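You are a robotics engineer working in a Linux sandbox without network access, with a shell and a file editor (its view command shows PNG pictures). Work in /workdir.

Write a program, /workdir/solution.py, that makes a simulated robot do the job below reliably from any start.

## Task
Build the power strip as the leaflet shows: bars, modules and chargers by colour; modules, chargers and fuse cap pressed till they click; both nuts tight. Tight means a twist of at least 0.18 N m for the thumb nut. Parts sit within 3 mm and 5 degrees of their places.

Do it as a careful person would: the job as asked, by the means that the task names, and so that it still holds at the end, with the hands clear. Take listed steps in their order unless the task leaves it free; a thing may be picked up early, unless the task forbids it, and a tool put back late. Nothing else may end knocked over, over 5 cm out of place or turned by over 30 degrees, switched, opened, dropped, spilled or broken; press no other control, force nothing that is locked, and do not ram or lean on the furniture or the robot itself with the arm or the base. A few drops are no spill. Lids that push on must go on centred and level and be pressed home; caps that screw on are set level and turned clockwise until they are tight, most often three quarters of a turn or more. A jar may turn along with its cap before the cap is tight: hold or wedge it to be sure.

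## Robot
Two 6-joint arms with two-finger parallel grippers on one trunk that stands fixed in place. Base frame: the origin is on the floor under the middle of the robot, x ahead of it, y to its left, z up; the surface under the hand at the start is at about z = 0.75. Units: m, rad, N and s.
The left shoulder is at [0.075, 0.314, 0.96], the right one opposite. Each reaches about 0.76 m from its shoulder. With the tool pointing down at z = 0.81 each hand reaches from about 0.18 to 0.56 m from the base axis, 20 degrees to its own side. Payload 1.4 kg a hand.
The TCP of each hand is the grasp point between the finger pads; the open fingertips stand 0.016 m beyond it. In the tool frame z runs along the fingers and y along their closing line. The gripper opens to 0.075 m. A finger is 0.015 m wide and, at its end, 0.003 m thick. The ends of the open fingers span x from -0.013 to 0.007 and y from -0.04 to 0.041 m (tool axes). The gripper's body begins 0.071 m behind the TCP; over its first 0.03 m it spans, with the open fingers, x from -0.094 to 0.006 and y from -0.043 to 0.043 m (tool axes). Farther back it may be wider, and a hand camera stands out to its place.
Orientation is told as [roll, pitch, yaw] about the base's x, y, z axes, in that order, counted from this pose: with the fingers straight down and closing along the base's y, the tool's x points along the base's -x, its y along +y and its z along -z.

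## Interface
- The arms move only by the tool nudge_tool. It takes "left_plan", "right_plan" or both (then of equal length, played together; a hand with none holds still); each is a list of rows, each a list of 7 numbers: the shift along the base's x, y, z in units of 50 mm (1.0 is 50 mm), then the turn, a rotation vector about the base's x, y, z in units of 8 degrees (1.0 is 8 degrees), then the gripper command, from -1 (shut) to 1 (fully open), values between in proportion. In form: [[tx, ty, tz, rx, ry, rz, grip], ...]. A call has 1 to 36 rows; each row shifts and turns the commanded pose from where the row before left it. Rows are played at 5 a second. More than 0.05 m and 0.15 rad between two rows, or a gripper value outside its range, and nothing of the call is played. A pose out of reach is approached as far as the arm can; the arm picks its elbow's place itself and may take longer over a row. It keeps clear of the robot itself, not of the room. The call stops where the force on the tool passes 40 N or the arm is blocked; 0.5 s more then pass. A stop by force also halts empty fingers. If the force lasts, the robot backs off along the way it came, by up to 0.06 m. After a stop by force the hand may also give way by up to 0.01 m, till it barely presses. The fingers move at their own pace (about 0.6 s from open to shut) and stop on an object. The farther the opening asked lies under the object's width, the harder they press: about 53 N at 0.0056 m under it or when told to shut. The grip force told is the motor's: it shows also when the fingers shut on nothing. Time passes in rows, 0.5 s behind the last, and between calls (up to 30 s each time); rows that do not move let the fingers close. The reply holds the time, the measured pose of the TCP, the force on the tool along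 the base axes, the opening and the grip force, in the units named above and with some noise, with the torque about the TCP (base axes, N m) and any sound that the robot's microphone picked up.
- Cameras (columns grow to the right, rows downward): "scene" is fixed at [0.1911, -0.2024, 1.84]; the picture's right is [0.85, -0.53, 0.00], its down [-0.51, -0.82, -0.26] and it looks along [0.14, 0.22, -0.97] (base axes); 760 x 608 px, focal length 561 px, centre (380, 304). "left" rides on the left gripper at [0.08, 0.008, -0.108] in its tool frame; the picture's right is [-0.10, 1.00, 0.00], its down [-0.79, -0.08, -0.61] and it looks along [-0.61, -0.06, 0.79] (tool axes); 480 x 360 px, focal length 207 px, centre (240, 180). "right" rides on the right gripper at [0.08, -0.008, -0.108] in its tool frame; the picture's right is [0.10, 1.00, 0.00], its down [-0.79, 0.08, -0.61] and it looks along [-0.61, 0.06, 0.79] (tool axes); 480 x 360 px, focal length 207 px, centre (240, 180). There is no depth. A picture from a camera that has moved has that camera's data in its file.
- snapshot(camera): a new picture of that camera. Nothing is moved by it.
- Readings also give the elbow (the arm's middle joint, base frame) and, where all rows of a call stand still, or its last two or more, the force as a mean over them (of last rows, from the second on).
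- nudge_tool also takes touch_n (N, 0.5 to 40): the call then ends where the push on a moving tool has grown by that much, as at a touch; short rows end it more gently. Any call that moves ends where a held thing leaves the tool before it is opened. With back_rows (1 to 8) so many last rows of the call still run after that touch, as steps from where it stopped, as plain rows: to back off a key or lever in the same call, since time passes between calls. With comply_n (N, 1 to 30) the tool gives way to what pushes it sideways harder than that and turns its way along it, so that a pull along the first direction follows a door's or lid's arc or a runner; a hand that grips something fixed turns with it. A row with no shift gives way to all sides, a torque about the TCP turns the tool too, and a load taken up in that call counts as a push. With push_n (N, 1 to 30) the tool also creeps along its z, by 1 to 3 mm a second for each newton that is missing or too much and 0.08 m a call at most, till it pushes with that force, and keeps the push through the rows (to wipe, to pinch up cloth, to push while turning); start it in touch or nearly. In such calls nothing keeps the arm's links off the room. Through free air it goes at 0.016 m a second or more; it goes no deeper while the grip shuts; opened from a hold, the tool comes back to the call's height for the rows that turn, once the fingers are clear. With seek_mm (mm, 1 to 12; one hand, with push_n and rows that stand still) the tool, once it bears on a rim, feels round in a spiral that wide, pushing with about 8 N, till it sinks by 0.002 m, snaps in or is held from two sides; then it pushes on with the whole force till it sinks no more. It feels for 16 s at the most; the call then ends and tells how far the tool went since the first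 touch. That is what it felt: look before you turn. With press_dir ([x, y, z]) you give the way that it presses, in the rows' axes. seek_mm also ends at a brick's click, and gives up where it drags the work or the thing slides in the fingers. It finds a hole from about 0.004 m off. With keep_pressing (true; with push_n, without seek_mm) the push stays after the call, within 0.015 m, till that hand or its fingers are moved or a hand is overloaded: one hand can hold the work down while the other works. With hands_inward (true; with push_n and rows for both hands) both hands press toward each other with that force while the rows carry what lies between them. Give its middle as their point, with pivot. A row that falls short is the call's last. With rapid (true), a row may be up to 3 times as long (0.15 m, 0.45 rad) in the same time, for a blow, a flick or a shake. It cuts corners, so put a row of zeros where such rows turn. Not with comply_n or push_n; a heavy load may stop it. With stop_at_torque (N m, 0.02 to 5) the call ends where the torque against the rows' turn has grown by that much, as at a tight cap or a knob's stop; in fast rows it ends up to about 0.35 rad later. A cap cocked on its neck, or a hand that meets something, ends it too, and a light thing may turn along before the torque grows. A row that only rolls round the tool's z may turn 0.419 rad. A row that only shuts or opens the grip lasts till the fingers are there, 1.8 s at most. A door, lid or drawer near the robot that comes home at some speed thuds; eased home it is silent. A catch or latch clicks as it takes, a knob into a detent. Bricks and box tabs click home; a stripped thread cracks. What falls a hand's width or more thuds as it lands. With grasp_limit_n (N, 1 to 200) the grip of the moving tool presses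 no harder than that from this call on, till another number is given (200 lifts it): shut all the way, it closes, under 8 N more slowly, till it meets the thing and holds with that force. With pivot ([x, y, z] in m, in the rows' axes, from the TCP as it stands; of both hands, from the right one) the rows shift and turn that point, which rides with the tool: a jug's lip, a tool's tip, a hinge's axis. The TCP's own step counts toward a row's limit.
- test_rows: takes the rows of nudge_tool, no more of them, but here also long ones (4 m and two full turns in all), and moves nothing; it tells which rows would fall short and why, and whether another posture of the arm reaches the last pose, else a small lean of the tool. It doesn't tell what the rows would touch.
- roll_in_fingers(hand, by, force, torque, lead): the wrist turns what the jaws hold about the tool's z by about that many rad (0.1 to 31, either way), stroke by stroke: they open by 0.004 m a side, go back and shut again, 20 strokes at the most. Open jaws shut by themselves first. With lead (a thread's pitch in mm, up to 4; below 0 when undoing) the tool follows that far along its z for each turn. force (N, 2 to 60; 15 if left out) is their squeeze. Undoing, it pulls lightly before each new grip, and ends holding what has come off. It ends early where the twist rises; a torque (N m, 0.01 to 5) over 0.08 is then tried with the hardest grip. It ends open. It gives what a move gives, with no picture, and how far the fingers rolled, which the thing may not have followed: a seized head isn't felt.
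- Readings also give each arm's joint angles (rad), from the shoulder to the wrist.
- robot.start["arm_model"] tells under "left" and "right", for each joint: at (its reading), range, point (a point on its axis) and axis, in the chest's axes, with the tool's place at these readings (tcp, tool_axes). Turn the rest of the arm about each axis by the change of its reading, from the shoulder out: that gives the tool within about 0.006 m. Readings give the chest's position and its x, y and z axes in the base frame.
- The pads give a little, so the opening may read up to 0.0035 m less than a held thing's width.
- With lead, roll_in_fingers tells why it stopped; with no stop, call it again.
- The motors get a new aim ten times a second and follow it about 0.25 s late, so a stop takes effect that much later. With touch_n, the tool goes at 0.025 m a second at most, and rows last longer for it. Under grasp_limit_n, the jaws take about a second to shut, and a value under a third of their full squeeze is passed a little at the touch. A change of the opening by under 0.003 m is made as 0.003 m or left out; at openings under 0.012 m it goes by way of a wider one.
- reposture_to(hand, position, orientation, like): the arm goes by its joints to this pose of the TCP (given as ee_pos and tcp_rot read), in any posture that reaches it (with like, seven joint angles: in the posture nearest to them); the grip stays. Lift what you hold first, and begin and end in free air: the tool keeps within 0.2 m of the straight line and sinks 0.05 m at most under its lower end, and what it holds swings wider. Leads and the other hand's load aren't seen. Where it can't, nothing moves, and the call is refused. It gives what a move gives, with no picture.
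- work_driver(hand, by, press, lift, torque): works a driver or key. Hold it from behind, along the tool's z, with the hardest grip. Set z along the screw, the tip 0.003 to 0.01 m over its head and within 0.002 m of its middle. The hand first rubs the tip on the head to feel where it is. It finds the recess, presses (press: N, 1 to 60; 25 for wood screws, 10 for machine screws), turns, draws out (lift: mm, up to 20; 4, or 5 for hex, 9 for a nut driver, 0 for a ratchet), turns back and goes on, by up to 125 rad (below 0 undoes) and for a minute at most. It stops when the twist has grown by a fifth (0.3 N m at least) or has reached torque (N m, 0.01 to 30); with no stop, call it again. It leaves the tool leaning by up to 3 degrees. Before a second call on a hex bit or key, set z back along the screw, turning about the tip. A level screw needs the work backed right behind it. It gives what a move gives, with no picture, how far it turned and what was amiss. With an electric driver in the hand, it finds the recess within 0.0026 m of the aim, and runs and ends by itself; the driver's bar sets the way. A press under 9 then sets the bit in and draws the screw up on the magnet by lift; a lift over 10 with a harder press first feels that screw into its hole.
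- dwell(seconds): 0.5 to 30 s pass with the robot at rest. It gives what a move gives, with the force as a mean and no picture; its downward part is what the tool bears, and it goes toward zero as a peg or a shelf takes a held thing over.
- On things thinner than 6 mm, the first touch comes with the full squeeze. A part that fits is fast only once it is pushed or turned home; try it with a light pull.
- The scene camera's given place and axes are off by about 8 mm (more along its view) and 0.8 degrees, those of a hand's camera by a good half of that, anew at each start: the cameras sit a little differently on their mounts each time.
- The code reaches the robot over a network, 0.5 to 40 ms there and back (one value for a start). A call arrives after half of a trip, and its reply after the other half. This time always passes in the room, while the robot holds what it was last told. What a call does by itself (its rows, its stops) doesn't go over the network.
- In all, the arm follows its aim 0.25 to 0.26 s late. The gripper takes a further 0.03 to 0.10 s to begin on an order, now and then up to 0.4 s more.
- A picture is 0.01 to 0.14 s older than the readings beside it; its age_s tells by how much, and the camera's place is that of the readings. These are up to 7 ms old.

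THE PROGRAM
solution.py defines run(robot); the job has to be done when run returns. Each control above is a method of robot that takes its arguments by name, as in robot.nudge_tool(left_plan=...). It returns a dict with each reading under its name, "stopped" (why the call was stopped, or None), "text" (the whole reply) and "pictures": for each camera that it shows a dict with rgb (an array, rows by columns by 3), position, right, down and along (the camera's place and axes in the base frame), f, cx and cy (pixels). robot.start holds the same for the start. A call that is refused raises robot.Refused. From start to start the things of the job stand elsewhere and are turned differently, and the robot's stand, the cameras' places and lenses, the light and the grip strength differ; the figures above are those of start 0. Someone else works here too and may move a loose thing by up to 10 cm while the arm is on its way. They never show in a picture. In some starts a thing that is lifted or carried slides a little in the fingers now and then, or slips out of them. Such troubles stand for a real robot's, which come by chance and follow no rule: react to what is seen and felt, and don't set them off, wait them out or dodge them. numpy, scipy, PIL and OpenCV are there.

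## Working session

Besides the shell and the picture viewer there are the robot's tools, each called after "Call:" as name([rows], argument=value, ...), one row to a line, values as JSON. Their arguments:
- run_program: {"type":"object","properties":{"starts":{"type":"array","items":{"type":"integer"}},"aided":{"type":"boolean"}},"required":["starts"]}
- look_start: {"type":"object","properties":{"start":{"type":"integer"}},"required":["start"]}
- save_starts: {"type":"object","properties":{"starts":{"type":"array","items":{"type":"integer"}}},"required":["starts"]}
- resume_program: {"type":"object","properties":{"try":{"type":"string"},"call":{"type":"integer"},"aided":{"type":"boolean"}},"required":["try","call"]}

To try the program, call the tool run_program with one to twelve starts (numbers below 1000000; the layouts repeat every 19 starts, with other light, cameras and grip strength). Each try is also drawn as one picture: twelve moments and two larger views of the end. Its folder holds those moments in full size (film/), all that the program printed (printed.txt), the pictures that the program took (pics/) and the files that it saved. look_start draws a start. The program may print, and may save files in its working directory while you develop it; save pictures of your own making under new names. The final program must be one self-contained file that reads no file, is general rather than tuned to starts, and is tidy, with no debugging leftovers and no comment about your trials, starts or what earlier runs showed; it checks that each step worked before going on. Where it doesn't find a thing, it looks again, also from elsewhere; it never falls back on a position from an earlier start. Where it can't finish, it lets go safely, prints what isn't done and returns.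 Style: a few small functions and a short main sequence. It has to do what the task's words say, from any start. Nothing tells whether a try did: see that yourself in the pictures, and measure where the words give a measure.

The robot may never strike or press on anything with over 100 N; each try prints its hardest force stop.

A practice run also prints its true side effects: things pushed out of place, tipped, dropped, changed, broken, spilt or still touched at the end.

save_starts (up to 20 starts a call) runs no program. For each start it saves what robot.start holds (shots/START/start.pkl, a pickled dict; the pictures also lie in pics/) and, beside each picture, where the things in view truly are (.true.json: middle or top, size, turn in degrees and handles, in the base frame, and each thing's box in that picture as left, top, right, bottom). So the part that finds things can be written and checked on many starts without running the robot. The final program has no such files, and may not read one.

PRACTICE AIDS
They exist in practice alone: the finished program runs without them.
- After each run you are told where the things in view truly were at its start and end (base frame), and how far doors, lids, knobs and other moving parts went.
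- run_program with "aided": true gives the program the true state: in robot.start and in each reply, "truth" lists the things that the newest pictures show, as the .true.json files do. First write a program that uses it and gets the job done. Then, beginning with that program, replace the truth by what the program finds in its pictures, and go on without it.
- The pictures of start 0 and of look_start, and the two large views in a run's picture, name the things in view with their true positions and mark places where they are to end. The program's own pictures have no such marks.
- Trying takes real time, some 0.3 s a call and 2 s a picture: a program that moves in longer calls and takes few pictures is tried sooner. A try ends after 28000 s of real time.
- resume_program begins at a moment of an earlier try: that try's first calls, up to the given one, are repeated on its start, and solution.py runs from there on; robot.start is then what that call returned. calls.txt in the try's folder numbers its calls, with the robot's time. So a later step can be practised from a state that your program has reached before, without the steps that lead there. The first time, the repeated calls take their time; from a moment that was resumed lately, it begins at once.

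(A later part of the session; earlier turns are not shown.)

```bash
cd /workdir && cat exp/m_drop4.py; ./st 070_start50 'DROP blue charger' 150 '^see|shot|route|KEEP|guess|discover|miss' 170
```

```text
def run(robot):
    robot = Spy(robot)
    try:
        if _STATE: rig, = revive(robot, _STATE)
        else:
            rig = Rig(robot); assert attempt(rig, take_stock); rig.steps = [s for s in leaflet_steps(rig) if s[0].kind not in ('nut', 'fuse', 'cap')]; keep('stock', rig)
            rng = np.random.default_rng(int(robot.start['pictures']['scene']['rgb'].sum()))
            _DROP.update(rng=rng, p=0.9, kinds=('module', 'block', 'plate', 'charger') + ('deck',) * (rng.random() < 0.4))
        bad = 0
        while rig.steps and bad < 3:
            if not attempt(rig, install_next, rig.steps):
                part = rig.steps.pop(0)[0]; bad += 1 + 3 * (part.kind in ('deck', 'plate'))
                print('FAILED', part.name); note('FAILED', part.name); attempt(rig, withdraw)
        attempt(rig, withdraw)
    except Exception as e:
        import traceback; note(traceback.format_exc()); print('EXC', repr(e)[:200])
    __import__('sys').stdout.flush(); __import__('sys').tracebacklimit = 0; raise SystemError('experiment')
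DROP blue charger 4 19 [397.9 -301.5 819.7] on chassis [277.7 -2.8 69.8] 0.0
 TRUE blue charger est [398. -301.4 833.8] 92.3 true None
 TRUE blue charger est [398. -301.4 833.8] 92.3 true None
TROUBLE blue charger: dropped 
#1214 1803.0 r 2 {G: 200} at [397.8 -301.1 856. ] lag [-0.3 1.4 0.1] F [-0.1 -0.3 0.1] w 15.1
#1215 1804.6 r 5 at [397.6 -301.1 901.4] lag [1.4 0.5 4.1] F [-0.2 -0.6 -0.5] w 15.1
#1216 1806.4 r 6 at [398.2 -299. 920.1] lag [0.8 1.6 0.3] F [-1.7 -0.2 -0.3] w 74.9
#1218 1808.7 r 8 at [305.5 -262.1 928.8] lag [-2.1 1.7 1.6] F [1.8 -0.3 0.2] w 74.9
#1220 1812.3 r 15 at [509.3 -228.8 912.5] lag [3.1 2.6 -0.9] F [-2.9 -0.7 -0.7] w 74.9
#1222 1815.8 r 14 at [291.3 -460.8 912.2] lag [-2.7 1.1 1.3] F [1.3 -0.6 0.1] w 74.9
#1224 1832.2 r 14 at [429.3 -299.4 827.9] lag [0.7 2. -1.3] F [-1.2 0.2 0.2] w 74.9
#1226 1834.9 r 10 at [426.5 -298.5 826.3] lag [1.5 2.4 -0.1] F [-0.8 -0.2 -0.3] w 74.9
#1228 1837.6 r 10 at [424.5 -300.6 826.7] lag [0.7 2.2 2.2] F [1.2 -0.4 -0.4] w 74.9
way blue charger 21.9502 [(1, 3257, 126), (1, 3214, 1)] 2 39
#1230 1851.0 r 21 at [429.5 -245.2 824.8] lag [-0.1 -0.2 -1. ] F [-1.1 -0.1 0.1] w 47.1
#1232 1852.4 r 3 at [433.1 -245.9 807.2] lag [-0.9 0.7 -2.9] F [0.8 0.4 0.8] w 35.9
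#1234 1853.5 r 2 at [433.2 -246.2 806. ] lag [-1.4 1.1 -2.2] F [-0.3 1.3 0.5] w 35.9
#1235 1854.9 r 4 at [432.5 -246. 774. ] lag [-1. 1.5 -1.6] F [-0.5 -0.1 -0.3] w 35.9
 TRUE blue charger est [435.9 -259.5 766.2] 12.8 true None
#1237 1856.2 r 2 {G: 200} at [432.1 -245.1 774.1] lag [-0.6 0.8 -1.6] F [0.1 -0. 0.1] w 21.3
#1238 1858.2 r 7 at [432.5 -245.4 803. ] lag [2.4 0.9 5.6] F [-0.5 0.2 -1.2] w 21.3
 TRUE blue charger est [436.3 -259.7 795.4] 12.8 true None
in hand [-1. 0.2 -0.3 0.8 -0.1 -0.1] 0.0213
#1240 1866.0 r 35 at [390.3 -537.5 793.7] lag [-0.3 0.6 0.4] F [-1.7 1.1 -0.1] w 21.3
#1242 1867.3 r 3 at [387.8 -536.4 779.4] lag [0.8 3.3 -1.8] F [-2.6 1.4 -0.2] w 21.3
#1243 1868.3 r 2 at [390.1 -537. 778.8] lag [1.2 1.8 2.4] F [1.5 -1.3 -1. ] w 21.3
#1244 1869.4 r 3 at [390.3 -535.3 774.8] lag [-0.7 3.9 -4.8] F [-0.1 -1.5 1.8] w 21.3
#1245 1870.6 r 2 {G: 200} at [389.4 -534.8 773.1] lag [0.2 3.4 -3.2] F [-0.7 0.5 0.9] w 36.1
#1246 1872.2 r 5 at [390.6 -535.3 819.3] lag [1.8 1.1 4.7] F [0.9 0.1 -0.4] w 36.1
way blue charger 18.5943 [(1, 3214, 1)] 2 2
#1247 1880.0 r 25 at [388.4 -536. 825.7] lag [-0.5 2. -1.3] F [0.2 -0.5 0.2] w 47.3
#1249 1881.2 r 3 at [386.3 -537.1 806.4] lag [-1. 1.9 -2.3] F [0.2 -0.4 1.5] w 36.1
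#1251 1882.7 r 4 at [384.3 -536.5 773.5] lag [-0.1 1.7 -1.8] F [-0.8 1.4 2.6] w 36.1 felt [-4.8 -1.7 -7.6 -1. 2. 0.2]
#1252 1883.6 r 2 at [385.2 -537.8 774.6] lag [1. 1.1 -1.1] F [-0.8 0.6 1.2] w 36.1
 TRUE blue charger est [400.1 -525.3 766.8] 132.7 true None
#1254 1884.9 r 2 {G: 200} at [386.6 -538.2 773.4] lag [1. 1.2 -1.1] F [-0.3 0.6 0.1] w 21.3
#1255 1886.8 r 7 at [386.9 -539.6 802.7] lag [1.5 0.9 4.9] F [0.9 -0.9 -2.4] w 21.3
 TRUE blue charger est [400.6 -526.9 796. ] 132.9 true None
in hand [0.1 -0.2 0.2 0.2 -0.1 -0.5] 0.0213
#1258 1896.9 r 44 at [380.4 -101.5 883.6] lag [1.4 2.3 4. ] F [0.7 0.9 -0.8] w 21.3
#1259 1902.1 l 23 at [389.6 72.7 890.3] lag [-0.3 2.4 1.8] F [-1.7 1.1 -0.1] w 19.8
#1264 1905.0 r 3 at [381.5 -100.7 867.7] lag [1.2 2.8 -0.1] F [0.1 -0.3 -0.4] w 21.1
 off 38.9 [1.5 -1.6 23.7 -0.1 -0.2 -0.1] [0. 0.] False [0.1 -0.3 -0.4]
#1267 1907.0 r 3 at [382.8 -98.6 863.6] lag [1.1 2.3 -0.2] F [-0.1 0.1 0.8] w 21.1
 off 24.2 [-0.6 -0.1 19.6 0. -0.1 0.2] [0. 0.] False [-0.1 0.1 0.8]
#1270 1909.1 r 3 at [382.6 -99. 858.8] lag [1.1 0.9 0.1] F [-0.3 0.1 0.6] w 21.1
 off 19.6 [-0.2 -0.3 14.8 0. -0. 0.1] [0. 0.] False [-0.3 0.1 0.6]
#1273 1911.3 r 3 at [382.5 -99.2 856.1] lag [1.1 0.9 -1.9] F [-1.1 -0.6 1.5] w 21.1 felt [-6.7 -4.4 -5. -0.8 1.4 0.4]
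 off 14.7 [-0.2 -0.3 12.2 0.2 0.2 -0. ] [0. 0.] False [-1.1 -0.6 1.5]
#1276 1913.9 r 4 at [383.4 -99.2 849.6] lag [-3.6 -1.7 -10.6] F [-4.8 -0.6 7.3] w 21.1 felt [-24.9 -16.4 -21.2 -4. 6.2 1. ]
 off [-0. 0.8 5.7 0.4 0.1 -0. ]
#1277 1916.4 r 10 at [380.5 -100.8 846.8] lag [-52.6 -32. -51.3] F [1.4 0.5 10.5] w 21.1 felt [10.5 6. 8.3 1.6 -2.9 -0.1]
#1279 1917.6 r 8 at [379.8 -101. 845.9] lag [-50.6 -32. -49.8] F [1.8 0.7 12.5] w 21.1 right hand out of reach, approached as far as the arm can: row 3 (row 3: the arm wo
#1281 1919.3 r 12 at [379.8 -101. 845.9] lag [-51.7 -32.5 -50.6] F [1.7 0.6 12.7] w 21.1 right hand out of reach, approached as far as the arm can: row 1 (row 1: the arm 
#1283 1921.0 r 14 at [379.8 -101. 845.9] lag [-49. -30.2 -48.4] F [1.7 0.7 12.1] w 21.1 right hand out of reach, approached as far as the arm can: row 1 (row 1: the arm w
#1285 1922.7 r 15 at [379.8 -101. 845.9] lag [-50.7 -31.9 -49.9] F [1.8 0.8 12.5] w 21.1 right hand out of reach, approached as far as the arm can: row 1 (row 1: the arm 
#1286 1925.4 r 6 at [380.1 -99.2 847.9] lag [-12. -8.5 -15.1] F [4.5 1.2 0.7] w 21.1 felt [9.5 6.7 12. 2.4 -2.6 -0.9]
#1287 1926.5 r 3 at [380.1 -98.6 848.4] lag [-2.2 -1.1 -2.8] F [5.7 1.7 -4.1] w 21.1 felt [16.9 10. 22.6 3.4 -4.6 -1. ]
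PRESSED False 34 [-1.4 -3.1 4.4 -0.4 1. 0. ]
#1288 1927.7 r 3 at [376.7 -100.4 855.8] lag [8.2 1.5 8.8] F [4.7 2.2 -5.6] w 21.1 felt [11.4 10.2 17.9 4. -3.5 -0.6]
 off 12.2 [0.6 -7.4 11.7 -1.8 0.4 0.2] [-0. 0.] True [4.7 2.2 -5.6]
#1291 1930.3 r 4 at [378.8 -102.3 844.3] lag [-1.5 -2.1 -6.6] F [4.2 0.7 -1.3] w 21.1 felt [6.3 4.5 12.5 2.5 -1.4 -1.1]
 off [2.3 -1.1 0.2 -1.1 0.2 -0.6]
#1293 1932.2 r 10 at [376.4 -103.3 842.4] lag [-52.3 -31.9 -49.4] F [0.3 -0.4 13.3] w 21.1 right hand out of reach, approached as far as the arm can: row 7 (row 7: the ar
#1295 1933.9 r 8 at [376.4 -103.3 842.4] lag [-51. -30.9 -48.4] F [0.6 -0.2 12.9] w 21.1 right hand out of reach, approached as far as the arm can: row 1 (row 1: the arm 
#1297 1935.6 r 11 at [376.4 -103.3 842.5] lag [-49.7 -30.2 -47.5] F [0.6 0. 12.7] w 21.1 right hand out of reach, approached as far as the arm can: row 1 (row 1: the arm 
#1299 1937.3 r 14 at [376.4 -103.2 842.6] lag [-49.6 -30.1 -47.4] F [0.6 -0.1 12.6] w 21.1 right hand out of reach, approached as far as the arm can: row 1 (row 1: the ar
#1301 1939.0 r 14 at [376.3 -103.2 842.6] lag [-50.2 -30.5 -47.9] F [0.6 0.3 12.8] w 21.1 right hand out of reach, approached as far as the arm can: row 1 (row 1: the arm
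#1302 1941.8 r 6 at [377. -101.5 845.3] lag [-12.2 -8.1 -14.3] F [5.4 2.1 -2.8] w 21.1 felt [21.9 14.3 26.8 4.1 -6.2 -1.1]
#1303 1942.9 r 3 at [377.1 -101.1 845.8] lag [-2. -1.5 -2.6] F [6.2 0.7 -3.9] w 21.1 felt [15.6 9.7 20.3 3. -4.5 -0.8]
PRESSED False 34 [1. -3. 1.7 -1.6 0.2 -0.6]
#1304 1944.1 r 3 at [373.7 -102.1 852.4] lag [5.4 1.4 5.3] F [5.1 2.7 -5.6] w 21.1 felt [13.8 10.2 20.9 4.1 -3.8 -1. ]
 off 6.0 [1.7 -6.5 8.3 -1.5 0.3 -0.1] [0.1 -1.1] True [5.1 2.7 -5.6]
#1307 1946.5 r 3 at [374.6 -102.1 847.1] lag [1.1 0.8 -3.7] F [4.3 0.7 -3. ] w 21.1 felt [9.3 5.2 17.3 2.6 -2.5 -1. ]
 off 5.5 [1.2 -1.7 3. -0.7 0.4 -0.5] [0. -0.5] False [4.3 0.7 -3. ]
#1310 1948.5 r 2 at [375.4 -101.5 846. ] lag [-3.3 -1.8 -8.7] F [1.3 -0.1 1.2] w 21.1
 off [0.8 -0.2 2. -0.6 0.1 -0. ]
#1312 1950.5 r 10 at [372.9 -102.5 844.4] lag [-41.1 -25.6 -41.1] F [1.2 0.7 10.8] w 21.1 right hand out of reach, approached as far as the arm can: row 7 (row 7: the arm
#1314 1952.2 r 9 at [372.9 -102.5 844.4] lag [-40.6 -25.4 -40.7] F [1.6 0.7 10.7] w 21.1 right hand out of reach, approached as far as the arm can: row 1 (row 1: the arm 
#1316 1953.9 r 12 at [372.9 -102.5 844.4] lag [-39.4 -23.9 -39.6] F [1.5 0.8 10.3] w 21.1 right hand out of reach, approached as far as the arm can: row 1 (row 1: the arm
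#1318 1955.6 r 15 at [372.8 -102.6 844.4] lag [-39.8 -23.6 -39.8] F [1.4 0.5 10.3] w 21.1 right hand out of reach, approached as far as the arm can: row 1 (row 1: the arm
#1320 1957.3 r 15 at [372.8 -102.6 844.4] lag [-39.9 -24.7 -40.1] F [1.5 0.8 10.4] w 21.1 right hand out of reach, approached as far as the arm can: row 1 (row 1: the arm
#1321 1959.8 r 5 at [373.5 -101.5 846.1] lag [-11.8 -8.5 -13.8] F [4.4 0.9 0.6] w 21.1 felt [10. 6.6 11.3 2. -3.1 -0.8]
#1322 1961.0 r 3 at [373.7 -101.3 846.8] lag [-2.3 -1. -2.7] F [6. 1.6 -3.4] w 21.1 felt [14.2 7.8 18. 2.7 -3.9 -1.3]
PRESSED False 34 [0.5 -2.1 2.8 -0.9 0.1 -0.3]
#1323 1962.1 r 3 at [371.6 -101.8 848.9] lag [6.6 0.7 8.3] F [5. 3.8 -5.7] w 21.1 felt [12.6 11.2 17.7 3.9 -3.7 -0.7]
 off 4.8 [0.8 -4.5 4.9 -1.5 0.4 0.2] [0.9 1.2] True [5. 3.8 -5.7]
#1326 1964.5 r 3 at [371.7 -103.1 847.8] lag [-0.4 -0.7 -5.2] F [2.9 0.4 1.5] w 21.1
 off 5.0 [1.8 -0.5 3.9 -0.5 0.6 -0.3] [0.4 0.6] False [2.9 0.4 1.5]
#1329 1966.7 r 3 at [371.6 -102.4 848.5] lag [-0.7 -0.6 -9.1] F [-0.7 -0.1 4.8] w 21.1 felt [-17.1 -10. -11.1 -2.1 4.6 0.8]
 off 4.9 [1. -0.1 4.6 0.2 0.3 -0.2] [0.4 0.6] False [-0.7 -0.1 4.8]
#1332 1968.9 r 3 at [369.2 -102.2 850.7] lag [3.3 3.6 6.4] F [6.1 2. -5.7] w 21.1 felt [15.7 7.6 19.1 3.4 -4.4 -1.5]
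 off 4.9 [0.9 -3.1 6.8 -0.9 0.1 -0.3] [-0.9 -0.2] True [6.1 2. -5.7]
#1335 1971.2 r 3 at [369.4 -102.8 849.3] lag [-3.1 0.8 -6. ] F [4.8 1. -1. ] w 21.1 felt [7. 0.6 10.5 1.5 -1.4 -0.7]
 off 5.6 [1. 1.4 5.4 0.1 0.6 -0.4] [-0.9 -0.2] False [4.8 1. -1. ]
#1338 1973.5 r 3 at [368.7 -102.4 848.6] lag [-2.9 1.1 -8.5] F [1.8 1.1 3.7] w 21.1 felt [-10. -9.5 -6.7 -1.5 3.2 -0.4]
 off 5.5 [0.9 0.6 4.7 0.3 0.2 -0.8] [-0.9 -0.2] False [1.8 1.1 3.7]
#1341 1975.8 r 3 at [364.1 -101.8 851.6] lag [3.7 2.5 5.6] F [5.2 1.4 -5.6] w 21.1 felt [14.3 9.8 19. 3.7 -4. -1. ]
 off 5.3 [-0. -5. 7.6 -1.1 0.4 0.3] [0.9 -0.5] True [5.2 1.4 -5.6]
#1344 1978.0 r 3 at [364.7 -104. 850.1] lag [-3.9 -0.2 -5.6] F [5.6 0.9 -1.3] w 21.1 felt [8.4 2.6 11.2 2.1 -1.5 -1. ]
 off 6.8 [1.8 1.5 6.2 0.1 1.1 -0.8] [0.9 -0.6] False [5.6 0.9 -1.3]
#1347 1980.3 r 3 at [362.8 -103.6 849.1] lag [-3. 0.2 -8.1] F [3.9 0.5 1. ] w 21.1
 off 6.3 [1.3 -0.1 5.2 0.7 0.8 -0.5] [0.9 -0.5] False [3.9 0.5 1. ]
#1350 1982.5 r 3 at [360. -102.2 852.1] lag [3.7 3.6 5.7] F [5.7 2.3 -3.8] w 21.1 felt [8.8 4. 10.6 2.4 -2.5 -1.2]
 off 5.9 [0.1 -4. 8.1 -1. 0.2 0.4] [-0.3 1.1] True [5.7 2.3 -3.8]
#1353 1984.7 r 3 at [362.5 -104.6 850.5] lag [-1.4 1.8 -5.7] F [3.6 0.9 -0.4] w 21.1
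 off 7.2 [2.5 -0.1 6.5 -0.5 0.7 -0.4] [-0.3 1.1] False [3.6 0.9 -0.4]
#1356 1986.9 r 3 at [362.1 -103. 849.9] lag [-1.1 1.8 -8.3] F [0.5 0. 4.8] w 21.1 felt [-15.7 -12.2 -10.8 -2.2 4.5 0.2]
 off 6.7 [1.1 -0. 6. 0.2 0.2 -0.2] [-0.3 1.1] False [0.5 0. 4.8]
#1359 1989.2 r 3 at [355.2 -103.3 851.7] lag [5.6 5.8 6.8] F [4.5 1.4 -4. ] w 21.1 felt [7.5 1.7 9.7 2. -1.7 -1.4]
 off 6.4 [1.5 -8.1 7.6 -1.8 -0. -0. ] [-0.6 -1.1] True [4.5 1.4 -4. ]
#1362 1991.5 r 3 at [356.3 -103.7 851.4] lag [-0.2 2.8 -5.7] F [0.7 -0.5 3.9] w 21.1 felt [-13. -11.2 -9.3 -1.7 3.7 0.2]
 off 8.2 [1.6 -4.3 7.4 -0.1 0.4 -0.5] [-0.6 -1.1] False [0.7 -0.5 3.9]
#1365 1993.8 r 3 at [356.1 -102.5 853.2] lag [4.1 3.3 6.5] F [5.7 0.9 -3.7] w 21.1 felt [7.9 3.6 8.5 2.4 -1.8 -1.2]
 off 7.5 [0.5 -4.4 9.1 -1.3 0.1 0.3] [1.3 0.5] True [5.7 0.9 -3.7]
#1368 1996.0 r 3 at [357.7 -104.3 851.2] lag [-0.5 1.5 -5.3] F [1.1 0. 2.2] w 21.1 felt [-6.6 -6.3 -3.1 -0.5 2.2 0. ]
 off 8.2 [2.2 -1.1 7.2 -0.3 0.5 -0.3] [1.3 0.5] False [1.1 0. 2.2]
#1371 1998.3 r 3 at [356.6 -103.1 853.4] lag [3.1 6.5 6.6] F [6.5 1.2 -4.5] w 21.1 felt [11.2 1.4 11.6 2.5 -2.7 -1.9]
 off 7.6 [1.2 -2.5 9.3 -1.1 0.1 -0.4] [-1.3 0.5] True [6.5 1.2 -4.5]
#1374 2000.6 r 3 at [355.8 -103. 851.3] lag [0.1 3.4 -5. ] F [1.8 -0.8 3.2] w 21.1 felt [-10.3 -10.2 -7. -1.3 2.9 -0.3]
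 off 8.6 [1.2 -2. 7.4 -0. -0. -0.5] [-1.3 0.5] False [1.8 -0.8 3.2]
#1377 2002.9 r 3 at [353.5 -102.3 853.9] lag [2.1 6.7 5.7] F [6.5 0.5 -5.8] w 21.1 felt [15.3 3.8 17.4 3. -4.2 -2.6]
 off 8.0 [0.5 -4.6 9.9 -0.9 0.2 -0.5] [0.6 -1.4] True [6.5 0.5 -5.8]
#1380 2005.1 r 3 at [355.1 -104. 852. ] lag [-1.2 2.7 -5.1] F [3.8 0.6 0.2] w 21.1
 off 9.3 [2.3 -1.5 8.1 -0. 0.1 -0.9] [0.6 -1.4] False [3.8 0.6 0.2]
#1383 2007.3 r 3 at [355.1 -102.4 850.7] lag [-2.3 3.2 -8.3] F [1.1 -0.7 4.4] w 21.1 felt [-11.8 -12.1 -7.9 -2.4 3.1 -0.6]
 off 8.4 [0.8 -1. 6.9 0.5 -0.2 -0.5] [0.6 -1.4] False [1.1 -0.7 4.4]
#1386 2009.5 r 3 at [354.8 -102.4 853.1] lag [2.7 6. 6.1] F [5.5 1.2 -3.6] w 21.1 felt [8.5 0.5 7.9 2. -2. -2. ]
 off 7.7 [0.7 -2.2 9.1 -1.2 0. -0.2] [0.5 1.5] True [5.5 1.2 -3.6]
#1389 2011.8 r 3 at [355.8 -103.6 851.5] lag [0.3 2.8 -5.8] F [1.6 -1. 2.9] w 21.1 felt [-9.6 -8.4 -5. -1.2 2.9 -0.3]
 off 8.2 [2.1 -0.2 7.5 -0.4 -0.3 -0.5] [0.5 1.5] False [1.6 -1. 2.9]
#1392 2014.0 r 3 at [354.1 -102.6 853.2] lag [2.1 7.9 6.8] F [7.2 0.5 -4.8] w 21.1 felt [12.4 0.5 12.1 2. -3.4 -2.5]
 off 7.8 [1.2 -2. 9.3 -0.6 -0.3 -0.8] [-1.4 -0.8] True [7.2 0.5 -4.8]
#1395 2016.3 r 3 at [354.3 -102.8 851.3] lag [-1.1 4.9 -5.1] F [4.2 -0.3 2. ] w 21.1 felt [-5.3 -8.7 -2.5 -0.7 1.9 -0.6]
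 off 8.6 [1.2 -1.2 7.4 -0.1 -0.2 -0.4] [-1.4 -0.8] False [4.2 -0.3 2. ]
#1398 2018.6 r 3 at [354. -102.8 852.8] lag [1.4 6.3 6.8] F [5. 1.4 -3.9] w 21.1 felt [10.7 0.9 8.5 2.3 -2.3 -2.1]
 off 7.9 [1. -2. 8.8 -1.1 0.2 -0.1] [1.7 -0.4] True [5. 1.4 -3.9]
#1401 2020.8 r 3 at [354.3 -103.7 851.8] lag [-0.9 2.9 -5.6] F [3. -0.8 2.2] w 21.1 felt [-6.2 -7.1 -2.8 -0.4 2. -0.6]
 off 8.6 [2. -0.7 7.9 -0.1 0.3 -0.5] [1.7 -0.4] False [3. -0.8 2.2]
#1404 2023.0 r 3 at [353.4 -101.9 853.4] lag [3.2 8.5 6.4] F [6.3 1.2 -3.4] w 21.1 felt [7.2 -2.3 6.9 1.3 -1.9 -2.1]
 off 8.1 [0.5 -2.3 9.4 -1.1 -0.5 -0. ] [-1. 1.5] True [6.3 1.2 -3.4]
TROUBLE blue charger: it does not go in 
#1406 2028.7 l 22 at [258.1 476.2 951.5] lag [-3.4 2.3 2.9] F [0.4 -0.4 -0.1] w 19.8
#1408 2039.5 r 48 at [359.7 -544.3 778.3] lag [17.3 11.6 12.8] F [-0.8 1.8 -0.1] w 21.1 felt [-17.1 -11.7 -12.6 2.1 -3.7 2.8]
#1410 2041.0 r 4 at [377.1 -541.6 774.4] lag [17.2 12.3 10.4] F [0. -1.2 1.5] w 21.1 felt [-19.8 -12.1 -16. 2.6 -3.1 2.4]
#1411 2042.0 r 2 at [382.4 -539.1 774.4] lag [17. 12.2 12. ] F [-0.5 -1.4 1.9] w 21.1 felt [-20.4 -12.1 -19.1 2.6 -2.8 2.8]
#1412 2042.9 r 2 at [383.6 -537.5 774.3] lag [17.7 11.2 14. ] F [0.2 -1.4 1. ] w 21.1 felt [-19.5 -11.3 -17.6 3. -3.1 2.5]
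#1413 2043.9 r 2 at [384.5 -537.5 775.6] lag [18.2 11. 14.6] F [1.1 -1.1 -0.3] w 21.1 felt [-17.7 -11.1 -13.5 3.4 -4.1 2. ]
#1414 2045.0 r 3 at [385.5 -539. 774.2] lag [16.2 11.3 4. ] F [-1.3 0.5 2.7] w 21.1 felt [-21.3 -11.1 -14. 2.5 -3. 2.4]
#1415 2046.2 r 2 {G: 200} at [385.4 -540. 769.4] lag [16.4 12.3 8.8] F [-0.7 0.3 0.8] w 35.9 felt [-18. -12. -11.9 2.5 -3.7 2.4]
```

```bash
cd /workdir && grep -E "^#12(79|81|93) " runs/070_start50/log.txt | cut -c1-700; echo; for f in runs/0{4,5,6,7}*/log.txt; do n=$(grep -c "the arm would" $f); [ $n -gt 0 ] && echo "$f $n"; done; cat src/g_motion.py
```

```text
#1279 1917.6 r 8  at [ 379.8 -101.   845.9] lag [-50.6 -32.  -49.8] F [ 1.8  0.7 12.5] w 21.1 right hand out of reach, approached as far as the arm can: row 3 (row 3: the arm would meet the robot's body; short by 0.009 m and 0.035 rad)
#1281 1919.3 r 12  at [ 379.8 -101.   845.9] lag [-51.7 -32.5 -50.6] F [ 1.7  0.6 12.7] w 21.1 right hand out of reach, approached as far as the arm can: row 1 (row 1: the arm would meet the robot's body; short by 0.011 m and 0.035 rad)
#1293 1932.2 r 10  at [ 376.4 -103.3  842.4] lag [-52.3 -31.9 -49.4] F [ 0.3 -0.4 13.3] w 21.1 right hand out of reach, approached as far as the arm can: row 7 (row 7: the arm would meet the robot's body; short by 0.008 m and 0.035 rad)

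runs/069_start21/log.txt 1
runs/070_start42/log.txt 1
runs/070_start50/log.txt 64
# ---------------------------------------------------------------- moving

# The upward force (N) beyond which a hand surely bears on something.
BEARING = 5


class Trouble(Exception):
    """A step did not work."""


def lerp(start, end, stride, swing=6 * DEG):
    """Poses along the straight way, without its start."""
    step = gap(end, start)
    count = int(max(1, np.ceil(size(step[:3]) / stride), np.ceil(size(step[3:]) / swing)))
    return [moved(start, step * (k + 1) / count) for k in range(count)]


class Rig:
    """The robot together with what is known of its surroundings."""

    def __init__(self, robot):
        self.robot, self.world = robot, World(robot.start)
        self.arms, self.chassis, self.blank = self.world.arms, self.world.add("chassis"), self.world.saved()
        self.heard, self.kit, self.spots = "", [], []

    def other(self, arm):
        return self.arms[arm.side > 0]

    def send(self, arm, steps, **options):
        grip = float(np.clip(2 * arm.opening / OPEN - 1, -1, 1))
        rows = [[*map(float, (step / doubt(50, 8)).round(5)), grip] for step in steps]
        try:
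            reply = self.robot.nudge_tool(**{arm.name + "_plan": rows}, **options)
        except self.robot.Refused as refusal:
            arm.aim = arm.felt_aim()
            raise Trouble(f"a move was refused: {refusal}")
        self.world.read(reply)
        self.heard += reply["text"]
        return reply

    def play(self, arm, aims, rest=1, **options):
        """Sends the arm's aim through these poses, then rests for some rows. Gives why it stopped early, if it did."""
        steps = [gap(b, a) for a, b in zip([arm.aim] + aims, aims)] + [np.zeros(6)] * rest
        arm.aim = ([arm.aim] + aims)[-1]
        for first in range(0, len(steps), 36):
            reply = self.send(arm, steps[first:first + 36], **options)
            if reply["stopped"] or "out of reach" in reply["text"]:
                self.send(arm, [np.zeros(6)] * 2)
                arm.aim, arm.trim = arm.felt_aim(), np.zeros(6)
                break
        played(arm, steps, options, reply)  #D
        other = self.other(arm)
        if "meet the other arm" in reply["text"] and not other.held:
            self.line(other, moved(other.where(), Y * other.side * 0.03))
        return reply["stopped"]

    def follow(self, arm, joints, rest=1, press=0.0, twist=0.0, learn=0.5, **stop):
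        """Moves through these joint angles, aiming ahead by what friction takes, a downward push (N) and a clockwise twist (N m).

        Tells whether it was stopped, which is only to be expected while it pushes."""
        aims, way, strain = [arm.aim], 0, arm.strain(np.r_[-press * Z, -twist * Z])
        for before, q in zip([arm.q, *joints], joints):
            way = np.clip(way + (q - before) / (0.5 * FRICTION), -1, 1)
            aim = moved(forward(arm.side, q + way * FRICTION + strain), arm.trim)
            aims += lerp(aims[-1], aim, 0.012 if press else 0.049, 0.149)
        stopped = self.play(arm, aims[1:], rest, **stop)
        if stopped and press <= 0:
            raise Trouble("the arm was stopped")
        if arm.force[2] < BEARING:
            arm.trim = np.clip(arm.trim + learn * gap(forward(arm.side, joints[-1]), arm.reading), -doubt(20, 5), doubt(20, 5))
        return bool(stopped)

    def line(self, arm, T, stride=0.012, **options):
        self.follow(arm, arm.joints_for(lerp(arm.where(), T, stride)), **options)

    def ease(self, arm):
        """Takes back the push of a hand that bears on something, and tells whether it did."""
        bears = arm.force[2] > BEARING
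        if bears:
            self.follow(arm, [arm.q], learn=0)
        return bears

    def reach(self, arm, T, tolerance=0.8 * MM):
        """Moves straight to a pose, and corrects what is left."""
        for allowed in tolerance * np.array([1, 1, 1, 1.3, 1.7, 2.5]):
            if size(gap(T, arm.where()) * [1, 1, 0.5, 0.05, 0.05, 0.05]) < allowed:
                return
            self.line(arm, T)
            note("  miss", gap(arm.where(), T))  #D
            if self.ease(arm) and size(gap(T, arm.where())[:3]) > tolerance:
                break
        raise Trouble("the hand cannot get there")

    def swing(self, arm, T, rest=1):
        """Moves by the joints."""
        goal = arm.joints_for(T)
        count = int(np.abs((goal - arm.q) * [2, 2, 2, 1.3, 1.3, 1]).max() / 0.12) + 1
        self.follow(arm, np.linspace(arm.q, goal, count + 1)[1:], rest)

    def grip(self, arm, opening, squeeze=200):
        arm.opening = opening
        self.play(arm, [], 2, grasp_limit_n=squeeze)

    def view(self, arm):
        picture = self.robot.snapshot(camera=arm.name)["pictures"][arm.name]
        shot(self, arm, picture)  #D
        return View(picture, arm, self.world.postures())
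```

```bash
cd /workdir && cat src/i_plan.py src/e_arm.py
```

```text
# ---------------------------------------------------------------- planning

def box_points(low, high, spacing):
    points = np.stack(np.meshgrid(*[np.linspace(a, b, int((b - a) / spacing) + 2) for a, b in zip(low, high)]), -1)
    return points[((points == low) | (points == high)).any(-1)] * MM


def finger_points():
    rows = [[z] + [np.interp(z, FINGER_LEVELS[:, 0], column) for column in FINGER_LEVELS.T[1:]] for z in np.arange(16, -66, -4.5)]
    return np.array([(x, side * y, z) for z, far, close, *faces in rows for y in faces for side in ENDS
                     for x in np.linspace(far, close, int((close - far) / 6) + 2)]) * MM


# The robot's chest, with as much of the space under it as a hand rises when it lifts a part.
CHEST_LOW, CHEST_HIGH = np.array([(-0.163, -0.45, 0.78), (0.163, 0.45, 0.88)])
SIGHT_LINE = np.linspace((80, 0, -108), (0, 0, 16), 16) * MM
FINGER_POINTS = finger_points()
BULK_POINTS = np.vstack([box_points((-94, -46, -101), (6, 46, -69), 13), box_points((-80, -36, -210), (-8, 36, -101), 25),
                         box_points((-94, -43, -66), (-80, 43, -54), 15),
                         apply(shifted(80, 0, -108) @ turned(Y, -37.6), box_points((-22, -31, -30), (7, 31, 2), 13))])


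def fingers_at(opening):
    return FINGER_POINTS + np.sign(FINGER_POINTS) * Y * opening / 2


def body_room(places):
    """How far these points stay from the robot's chest and shoulders."""
    chest = np.maximum(CHEST_LOW - places, places - CHEST_HIGH).max(1).min()
    return min(chest, size(np.abs(places[:, :2]) - (0.06, 0.3)).min() - 0.055)


def overhang(places):
    """How far these points have to move ahead to be well in front of the robot's chest."""
    return ((CHEST_HIGH[0] + 0.025 - places[..., 0]) * (np.abs(places) < CHEST_HIGH + 0.02).all(-1)).max(-1)


class Relief:
    """The heights of all known things over the table, in cells of a millimetre."""

    def __init__(self, world, without=()):
        heights = np.full((900, 1500), TABLE, np.float32)
        solids = [apply(part.where(), solid) for part in world.parts if part not in without for solid in part.shape.solids]
        solids += [apply(part.homes[0], STAND) for part in world.parts if part.fitted and part.kind in ("deck", "plate")]
        for solid in sorted(solids, key=lambda solid: solid[:, 2].max()):
            cv2.fillConvexPoly(heights, cv2.convexHull(self.cells(solid)[:, ::-1].copy()), solid[:, 2].max())
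        self.heights = {0: heights}

    def cells(self, points):
        return np.clip((points[..., :2] - GRID[0, 0]) / MM + 0.5, 0, [899, 1499]).astype(np.int32)

    def room(self, poses, points, margin):
        """How high the points stay, at each pose, over whatever lies within the margin (mm) of them."""
        if margin not in self.heights:
            around = cv2.getStructuringElement(cv2.MORPH_ELLIPSE, (2 * margin + 1,) * 2)
            self.heights[margin] = cv2.dilate(self.heights[0], around)
        if len(poses) > 500:
            return np.concatenate([self.room(half, points, margin) for half in np.array_split(poses, 2)])
        places = apply_each(poses, points)
        cells = self.cells(places)
        return (places[..., 2] - self.heights[margin][cells[..., 0], cells[..., 1]]).min(1)


# How each kind is gripped: the closing line as a turn of the part's y, the width, the middle of the pads and a cost.
HOLDS = {
    "bar": [(np.eye(4), 3, (0, 0, z), cost) for z, cost in ((3, 0), (5, 1), (7, 2.5))]
    + [(turned(X, -90), 18, (0, y, 0), cost) for y, cost in ((3, -0.9), (5.5, -0.5), (7.5, 0.5), (8.5, 1.5), (9.5, 2.5))],
    "deck": [(np.eye(4), 56, (0, 0, z), cost) for z, cost in ((2, 0), (5, 1))]
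    + [(turned(Z, 90), 5, (0, y, z), 2 * z - 22 + abs(y) / 20) for y in (-10, 0, 10) for z in (14, 15.5)],
    "plate": [(np.eye(4), 58, (0, 0, z), cost) for z, cost in ((2, 0), (5, 1), (9, 20))]
    + [(turned(Z, 90), 8.7, (0, 0, z), cost) for z, cost in ((4, 3), (7, 12), (9, 20))],
    "module": [(turned(Z, yaw), 40, (0, 0, z), cost) for yaw in (0, 90) for z, cost in ((22, 0), (25, 1))],
    "block": [(turned(Z, yaw), width, (0, 0, z), cost) for yaw, width in ((0, 56), (90, 34)) for z, cost in ((13, 0), (16, 0.5))],
    "nut": [(turned(Z, 11.25 * k), (28.6, 28, 26.4, 28)[k % 4], (0, 0, z), cost + (3, 4, 0, 4)[k % 4])
            for k in range(16) for z, cost in ((12, 0), (15, 0.5), (19, 3))],
    "fuse": [(turned(Z, yaw), 6.3, (0, 0, 29), 0) for yaw in range(0, 180, 20)]
    + [(np.eye(4), 6.3, (-x, 0, 31), x) for x in (6, 7, 8)],
    "cap": [(turned(Z, yaw), 20.3, (0, 0, z), cost) for yaw in range(0, 180, 15) for z, cost in ((16, 0), (21, 1))],
    "charger": [(turned(Z, yaw), width, (x, 0, z), abs(z - 28) / 8 + abs(x) / 4) for yaw, width in ((0, 33), (90, 22))
                for z in (10, 19, 28, 37) for x in ((0,) if yaw else (-8, -4, 0, 4, 8))]
    + [(turned(X, 90), 44, (x, 0, 22), 4) for x in (-13, 13)]}
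# The holds for parts that have to be turned upright; the last of each kind only serves to free a wedged part.
FALLEN_HOLDS = {
    "module": [(turned(Z, yaw), 44, (0, 0, z), cost) for yaw in (0, 90) for z, cost in ((8, 0), (4, 1))]
    + [(turned(X, 90), 30, (0, 0, 15), 0)],
    "block": [(turned(Z, yaw), width, (0, 0, 10), 0) for yaw, width in ((0, 56), (90, 34))]
    + [(turned(X, 90), 20, (0, 0, 10), 0)],
    "nut": [(turned(Z, yaw), 26.4, (0, 0, z), 0) for yaw in np.arange(22.5, 180, 45) for z in (5, 11)]
    + [(turned(X, 90), 17, (0, 0, 8.5), 0)],
    "cap": [(turned(Z, yaw), 20.3, (0, 0, z), 0) for yaw in range(0, 180, 10) for z in (9, 15)]
    + [(turned(X, 90), 24, (0, 0, 12), 0)]}
PAD, BAR_HEIGHT = shifted(0, 0, 8), 18 * MM
# How much wider than a part the fingers may open, each with the room (mm) that they then need.
GAPES = ((14 * MM, 4), (9 * MM, 2), (5 * MM, 1))


class Grasps:
    """All ways to hold a part: the tool's pose in its frame, the width between the fingers, and a cost.

    A bar taken with the hand leaning sideways tips to lie flat between the pads, so it is then held otherwise than taken."""

    def __init__(self, part, alongs=None):
        alongs = alongs or {"bar": range(-64, 65, 32), "plate": (-50, 0, 50)}.get(part.kind, (0,))
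        bar_rolls = range(-10, 11) if part.tipped() else range(-42, 43, 3)
        rolls = {"bar": bar_rolls, "deck": range(-9, 10, 3), "plate": (-6, 0, 6)}.get(part.kind, (0,))
        all_round = part.kind == "charger" or tilt(part.where()) > 35
        pitches = range(-42, 43, 6) if part.long else range(-175, 181, 5) if all_round else range(-42, 61, 3)
        shorts = {"nut": (0, 5), "cap": (0, 5), "module": (0, -10)}.get(part.kind, (0,))
        holds = (FALLEN_HOLDS if part.fallen() else HOLDS)[part.kind]
        hands, rows = np.array([turned(Y, -pitch) @ DOWN @ inv(PAD) for pitch in pitches]), []
        for (line, width, middle, cost), along, flip, roll, short in product(holds, alongs, (0, 180), rolls, shorts):
            pads = shifted(along) @ shifted(*middle) @ line @ turned(Z, flip) @ shifted(-short)
            pinch = shifted(z=(1 - middle[2]) / 2 * (width == 3))
            taken = pads @ pinch @ turned(X, roll) @ inv(pinch) @ hands
            cost += abs(along) * (1 + cost) / 25 + 1.5 * abs(short) + abs(roll) * (3 if width == 18 else 0.5)
            rows += zip(taken, pads @ hands if width == 3 else taken, repeat(width * MM), cost + np.abs(pitches) * (width == 18))
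        self.taken, self.held, self.widths, self.costs = map(np.array, zip(*rows))


def raised(poses, height):
    poses = np.array(poses)
    poses[..., 2, 3] += height
    return poses


def reach_costs(arm, hands, lift=0.045, spare=False):
    """The cost of working at each of these tool poses; infinite beyond the arm's reach.

    Spare reach lets a hand follow a bar that swings."""
    q, above = arm.joints_for(hands), arm.joints_for(raised(hands, lift))
    room = np.minimum(joint_room(q), joint_room(above))
    lean, stretch = np.arccos(np.clip(-hands[..., 2, 2], -1, 1)), np.maximum(45 * DEG - q[..., 2], 0)
    cost = (lean / (30 * DEG)) ** 2 + 2 * np.maximum(1 - room / (20 * DEG), 0) ** 2 + 0.1 * q[..., 5] ** 2
    cost += (stretch / (6 * DEG)) ** 2 + spare * np.interp(q[..., 2], [45 * DEG, 60 * DEG], [1.5, 0])
    return np.where((room > 2 * DEG) & (lean < 62 * DEG) & (q[..., 0] * arm.side > -1.15) & (q[..., 1] > 0), cost, np.inf)


def crowd_costs(relief, hands, widths):
    """The cost of the open hand's nearness to other things; infinite where it would touch them."""
    costs = np.interp(relief.room(hands, BULK_POINTS, 7), [0, 5 * MM, 18 * MM], [18, 3, 0], np.inf)
    for width in np.unique(widths):
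        chosen = np.flatnonzero((widths == width) & np.isfinite(costs))
        clear = [relief.room(hands[chosen], fingers_at(width + extra), margin) > 0.7 * MM for extra, margin in GAPES]
        costs[chosen] += np.select(clear, [0, 0.5, 2], np.inf)
        for index in chosen[hands[chosen, 0, 3] < 0.35]:
            room = body_room(apply(hands[index], np.vstack([fingers_at(width + 0.014), BULK_POINTS])))
            costs[index] += np.interp(room, [2 * MM, 14 * MM, 28 * MM], [40, 8, 0], np.inf)
            costs[index] += 100 * overhang(apply(hands[index], SIGHT_LINE))
    return costs


def hand_costs(arms, relief, hands, width, lift=0.0):
    """For each arm, the cost of having the hand at each of these poses."""
    costs = np.array([reach_costs(arm, hands, lift) for arm in arms])
    open_ = np.isfinite(costs).any(0)
    costs[:, open_] += crowd_costs(relief, hands[open_], np.full(open_.sum(), width))
    return costs


def cheapest_way(world, part, grasps, goals, stops):
    """The cheapest chain of carries from where a part lies to a goal, by way of the stops.

    Gives its first carry: the arm, the grasp, and the number of the goal or stop at which it ends."""
    places, relief = np.array([part.where(), *goals, *stops]), Relief(world, [part])
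    holds = [grasps.taken] + [grasps.held] * (len(places) - 1)
    needs = [(1, 0.015)] + [(2, 0.045, part.kind == "bar" and not part.tipped())] * len(goals) + [(1, 0.03)] * len(stops)
    costs = np.array([[weight * reach_costs(arm, place @ hold, *need) + (np.inf if arm.held else grasps.costs / 2)
                       for arm in world.arms] for place, hold, (weight, *need) in zip(places, holds, needs)], np.float32)
    costs[0] += 5 * sum(size((places[0] @ grasps.taken - failed)[:, :3, :3]).max(1) < 0.25 for failed in part.failed)
    checked = set()
    while True:
        reached, carries = np.r_[0, np.full(len(places) - 1, np.inf)], {0: []}
        for _ in range(3):
            taken = reached[:, None, None] + costs
            total = (taken.min(0) + costs).reshape(len(places), -1) + 3 * (1 + len(part.homes))
            for end in np.flatnonzero(total.min(1) < reached):
                arm, grasp = divmod(total[end].argmin(), len(grasps.held))
                start = taken[:, arm, grasp].argmin()
                reached[end], carries[end] = total[end].min(), carries[start] + [(arm, grasp, end)]
        goal = 1 + reached[1:1 + len(goals)].argmin()
        if goal not in carries:
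            if part.parent not in world.arms:
                part.stuck += 1
                world.forget(part)
            raise Trouble("no hand can bring it to its place")
        fresh = {0, *[end for _, _, end in carries[goal]]} - checked
        if not fresh:
            arm, grasp, end = carries[goal][0]
            note("way", part.name, reached[goal], [(int(a), int(g), int(e)) for a, g, e in carries[goal]], len(goals), len(checked))  #D
            return world.arms[arm], (grasps.taken[grasp], grasps.held[grasp], grasps.widths[grasp]), end - 1
        for index in fresh:
            open_ = np.flatnonzero(np.isfinite(costs[index]).any(0))
            costs[index][:, open_] += crowd_costs(relief, places[index] @ holds[index][open_], grasps.widths[open_])
        checked |= fresh


def route(world, arm, T):
    """Readings along the lowest way to a tool pose that passes clear over everything, and in front of the robot's chest."""
    relief, goal = Relief(world, [arm.held]), arm.joints_for(T)
    load = [apply(arm.held.local, arm.held.shape.points[::5])] if arm.held else []
    points = np.vstack([fingers_at(max(arm.width, arm.opening))[::3], BULK_POINTS, *load])
    count = int(np.abs((goal - arm.q) * [2, 2, 2, 1.3, 1.3, 1]).max() / (0.08 if arm.held else 0.12)) + 1
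    level = np.array([arm.where(q) for q in np.linspace(arm.q, goal, count + 1)])
    level[:, 0, 3] += overhang(apply_each(level, points))
    needed = np.maximum((0.035 if arm.held and arm.held.long else 0.018) - relief.room(level, points, 18), 0)
    lifts = np.minimum(np.maximum.accumulate(needed), np.maximum.accumulate(needed[::-1])[::-1])
    poses = np.array([arm.where(), level[0], *raised(level, lifts), level[-1], arm.where(goal)])
    joints = arm.joints_for(poses[1:][np.abs(np.diff(poses, axis=0)).max((1, 2)) > 2 * MM][:-1])
    joints[:, 3:] = np.clip(joints, JOINT_LOW + 0.02, JOINT_HIGH - 0.02)[:, 3:]
    note("route", arm.name, count, lifts.max(), relief.room(np.array([arm.where(q) for q in [*joints, goal]]), points, 4).min())  #D
    return [*joints, goal]


# ---------------------------------------------------------------- arms

DOWN = pose(axes=np.diag([-1.0, 1.0, -1.0]))
UPPER_ARM, FOREARM, ELBOW_BEND, WRIST = 0.264, np.hypot(0.245, 0.06), np.arctan2(0.06, 0.245), 0.074
WRIST_TO_TOOL = np.array([0.044, 0, 0.1663])
JOINT_LOW, JOINT_HIGH = np.array([[-2.0, -1.0, 0.45, -1.535, -1.535, -2.059], [2.0, 2.059, 2.75, 1.535, 1.535, 2.059]])
FRICTION, STIFFNESS = np.array([0.13, 0.35, 0.3, 0.25, 0.25, 0.27]) * DEG, np.array([80, 80, 80, 10, 10, 10])
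OPEN = 0.075


def forward(side, q):
    """Tool pose for the joint angles, which all count about the base's positive axes when the tool hangs down."""
    elbow, pitch = q[1] + q[2] - ELBOW_BEND, q[1] + q[2] + q[3] - np.pi
    out = 0.02 + UPPER_ARM * np.sin(q[1]) + FOREARM * np.sin(elbow) - WRIST * np.sin(pitch)
    up = UPPER_ARM * np.cos(q[1]) + FOREARM * np.cos(elbow) - WRIST * np.cos(pitch)
    axes = turn(Z * q[0]) @ turn(Y * pitch) @ turn(X * q[4]) @ turn(Z * q[5]) @ DOWN[:3, :3]
    return pose(axes @ WRIST_TO_TOOL + [0.06 + out * np.cos(q[0]), 0.3 * side + out * np.sin(q[0]), 0.96 + up], axes)


def backward(side, T):
    """Joint angles for one or many tool poses; beyond its reach the arm comes out stretched."""
    wrist = T[..., :3, 3] - T[..., :3, :3] @ WRIST_TO_TOOL - [0.06, 0.3 * side, 0.96]
    heading = np.arctan2(wrist[..., 1], wrist[..., 0])
    cos, sin, axes = np.cos(heading)[..., None], np.sin(heading)[..., None], T[..., :3, :3] @ DOWN[:3, :3]
    ahead, left = cos * axes[..., 0, :] + sin * axes[..., 1, :], cos * axes[..., 1, :] - sin * axes[..., 0, :]
    pitch = np.arctan2(ahead[..., 2], axes[..., 2, 2])
    out, up = size(wrist[..., :2]) - 0.02 + WRIST * np.sin(pitch), wrist[..., 2] + WRIST * np.cos(pitch)
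    bend = np.arccos(np.clip((out ** 2 + up ** 2 - UPPER_ARM ** 2 - FOREARM ** 2) / (2 * UPPER_ARM * FOREARM), -1, 0.996))
    shoulder = np.arctan2(out, up) - np.arctan2(FOREARM * np.sin(bend), UPPER_ARM + FOREARM * np.cos(bend))
    return np.stack([heading, shoulder, bend + ELBOW_BEND, pitch - shoulder - bend - ELBOW_BEND + np.pi,
                     np.arcsin(np.clip(-left[..., 2], -1, 1)), np.arctan2(left[..., 0], left[..., 1])], -1)


def joint_room(q):
    return np.minimum(q - JOINT_LOW, JOINT_HIGH - q).min(-1)


def hand_pose(place, yaw=0.0, pitch=0.0, roll=0.0):
    """Fingers down, then pitched so that they point away from the camera's side, then turned; in degrees."""
    return pose(place) @ turned(Z, yaw) @ turned(X, roll) @ turned(Y, -pitch) @ DOWN


class Arm:
    """An arm's readings, and its estimated errors: of its base, joint zeros, sag, play and tool, and a passing rest."""
    ERRORS = np.r_[doubt((3, 5, 6), 0.6), np.array([0.6, 0.8, 0.8, 3.5, 1.5, 1.8, 0.5, 0.5, 0.5, 0.05]) * DEG,
                   doubt((0.7, 0.7, 2), 0.3), doubt(0.9, 0.2)]

    def __init__(self, name, start):
        self.name, self.side = name, 1 if name == "left" else -1
        self.error, self.play, self.q, self.slot = np.zeros(len(self.ERRORS)), 0.0, np.zeros(6), None
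        self.read(start)
        picture = start["pictures"][name]
        axes = Rotation.from_matrix(np.c_[picture["right"], picture["down"], picture["along"]]).as_matrix()
        self.mount = inv(self.reading) @ pose(picture["position"], axes)
        self.aim, self.trim, self.opening, self.held, self.held_width = self.reading, np.zeros(6), OPEN, None, 0.0

    def read(self, reply):
        axes = Rotation.from_euler("xyz", reply[self.name + "_tcp_rot"]).as_matrix()
        self.reading = pose(reply[self.name + "_ee_pos"], axes) @ DOWN
        q = backward(self.side, self.reading)
        self.play, self.q = np.clip(self.play + (q[0] - self.q[0]) / (0.15 * DEG), -1, 1), q
        self.width = reply[self.name + "_gripper_width"]
        self.force = np.array(reply.get(self.name + "_mean force", reply[self.name + "_ft_force"]))
        self.torque = np.array(reply[self.name + "_ft_torque"])

    def bent(self, q, e):
        """How far the joints truly stand from their readings."""
        q1, q2, q3, q4 = np.moveaxis(q[..., 1:5], -1, 0)
        slack, shoulder = -(0.12 * DEG + e[15]) * self.play, DEG + e[12] * (np.sin(q1) - 0.7)
        wrist = (0.7 * DEG + e[13]) * np.sin(q1 + q2 + q3), -(0.9 * DEG + e[14]) * np.sin(q4)
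        return e[6:12] + np.stack(np.broadcast_arrays(slack, shoulder, 0, *wrist, 0), -1)

    def base(self, e):
        foot = pose([0.06, 0.3 * self.side, 0.92])
        return moved(foot, np.r_[0, 0, 0, e[3:6] - Y * 1.2 * DEG]) @ inv(foot)

    def shift(self, q, e, sense):
        """The shift that offsets most of the wrist's error; it fades as the elbow straightens."""
        full = e[:3] + X * 0.21 * e[9]
        out = full[0] * np.cos(q[..., 0]) + full[1] * np.sin(q[..., 0])
        most = 0.017 * (q[..., 2] - ELBOW_BEND - sense * np.sign(out) * 4 * DEG)
        return full * np.clip(most / (np.abs(out) + 1e-9), 0, 1)[..., None]

    def where(self, q=None, error=None):
        """Where the tool truly is at these joint readings."""
        q, e = self.q if q is None else q, self.error if error is None else error
        T = self.base(e) @ forward(self.side, q + self.bent(q, e)) @ moved(np.eye(4), e[16:22])
        return moved(T, e[22:] + np.r_[self.shift(q, e, 1), 0, 0, 0])

    def joints_for(self, poses):
        """The joint readings at which the tool truly has this pose, or each of these."""
        e, poses = self.error, np.array(poses)
        poses[..., :3, 3] -= e[22:25]
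        poses[..., :3, :3] = turn(-e[25:]) @ poses[..., :3, :3]
        poses = inv(self.base(e)) @ poses @ inv(moved(np.eye(4), e[16:22]))
        poses[..., :3, 3] -= self.shift(backward(self.side, poses), e, -1)
        q = backward(self.side, poses)
        return q - self.bent(q - self.bent(q, e), e)

    def strain(self, wrench):
        """How far the soft joints must be aimed ahead for the tool to exert this force and torque."""
        levers = np.array([gap(forward(self.side, self.q + 1e-5 * e), forward(self.side, self.q)) for e in np.eye(6)]) / 1e-5
        return levers @ wrench / STIFFNESS

    def felt_aim(self):
        """Where the motors aim, to judge by their upright effort; the rest is mostly friction."""
        return forward(self.side, self.q - self.strain(np.r_[self.force * Z, self.torque * Z]))

    def slopes(self, count):
        slopes, here = np.zeros((6, count)), self.where()
        nudged = np.array([self.where(error=self.error + 1e-5 * e) for e in np.eye(len(self.error))])
        spins = nudged[:, :3, :3] @ here[:3, :3].T
        slopes[:, self.slot] = np.c_[nudged[:, :3, 3] - here[:3, 3], spins[:, [2, 0, 1], [1, 2, 0]]].T / 1e-5
        return slopes

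    def absorb(self, step):
        self.error = self.error + step

    def hand(self):
        """The gripper's shapes in the tool's frame."""
        return [(PALM, np.eye(4))] + [(FINGERS[side], pose(Y * side * self.width / 2)) for side in ENDS]


def finger_edges(view, width, mount):
    counts = (size(np.diff(FINGER_OUTLINE, axis=0)) / MM).astype(int) + 2
    pairs = list(zip(FINGER_OUTLINE, FINGER_OUTLINE[1:], counts))
    points = np.vstack([a + (b - a) * (np.arange(n)[:, None] + 0.5) / n for a, b, n in pairs]) + Y * width / 2
    tangents = np.vstack([np.tile(b - a, (n, 1)) for a, b, n in pairs])
    points, tangents = np.vstack([points, points * [1, -1, 1]]), np.vstack([-tangents, tangents * [1, -1, 1]])
    across = unit(np.cross(apply(inv(mount), points), tangents @ mount[:3, :3])[:, :2])
    return Edges(view, points, across, np.tile([0.5, 0, 0], (len(points), 1)))


def fit_mount(shots, told):
    """The camera's true place on the hand, from pictures of the fingers at several openings, and how well it fits."""
    spread = doubt(6, 0.5)
    draws = np.random.default_rng(2).normal(size=(4000, 6)) * doubt(6, 0.01)
    poses = np.linalg.inv(many_moved(told, draws))
    mount = inv(poses[np.argmax(sum(finger_edges(view, width, told).scores(poses, 3.0) for view, width in shots))])
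    for reach in (6, 5, 4, 3, 2, 2, 1.5, 1.5):
        found = [finger_edges(view, width, mount).offsets(inv(mount), reach) for view, width in shots]
        offset, weight, slope = map(np.concatenate, zip(*found))
        slope = -slope @ both(mount[:3, :3].T) @ carried(mount, np.eye(4))
        weight = 3 * weight / (1 + (3 * offset / reach) ** 2)
        mount = moved(mount, np.linalg.solve(slope.T @ (slope * weight[:, None]) + np.diag(spread ** -2),
                                             slope.T @ (weight * offset) + gap(told, mount) / spread ** 2))
    return mount, np.mean((weight > 0) & (np.abs(offset) < 0.8))
```

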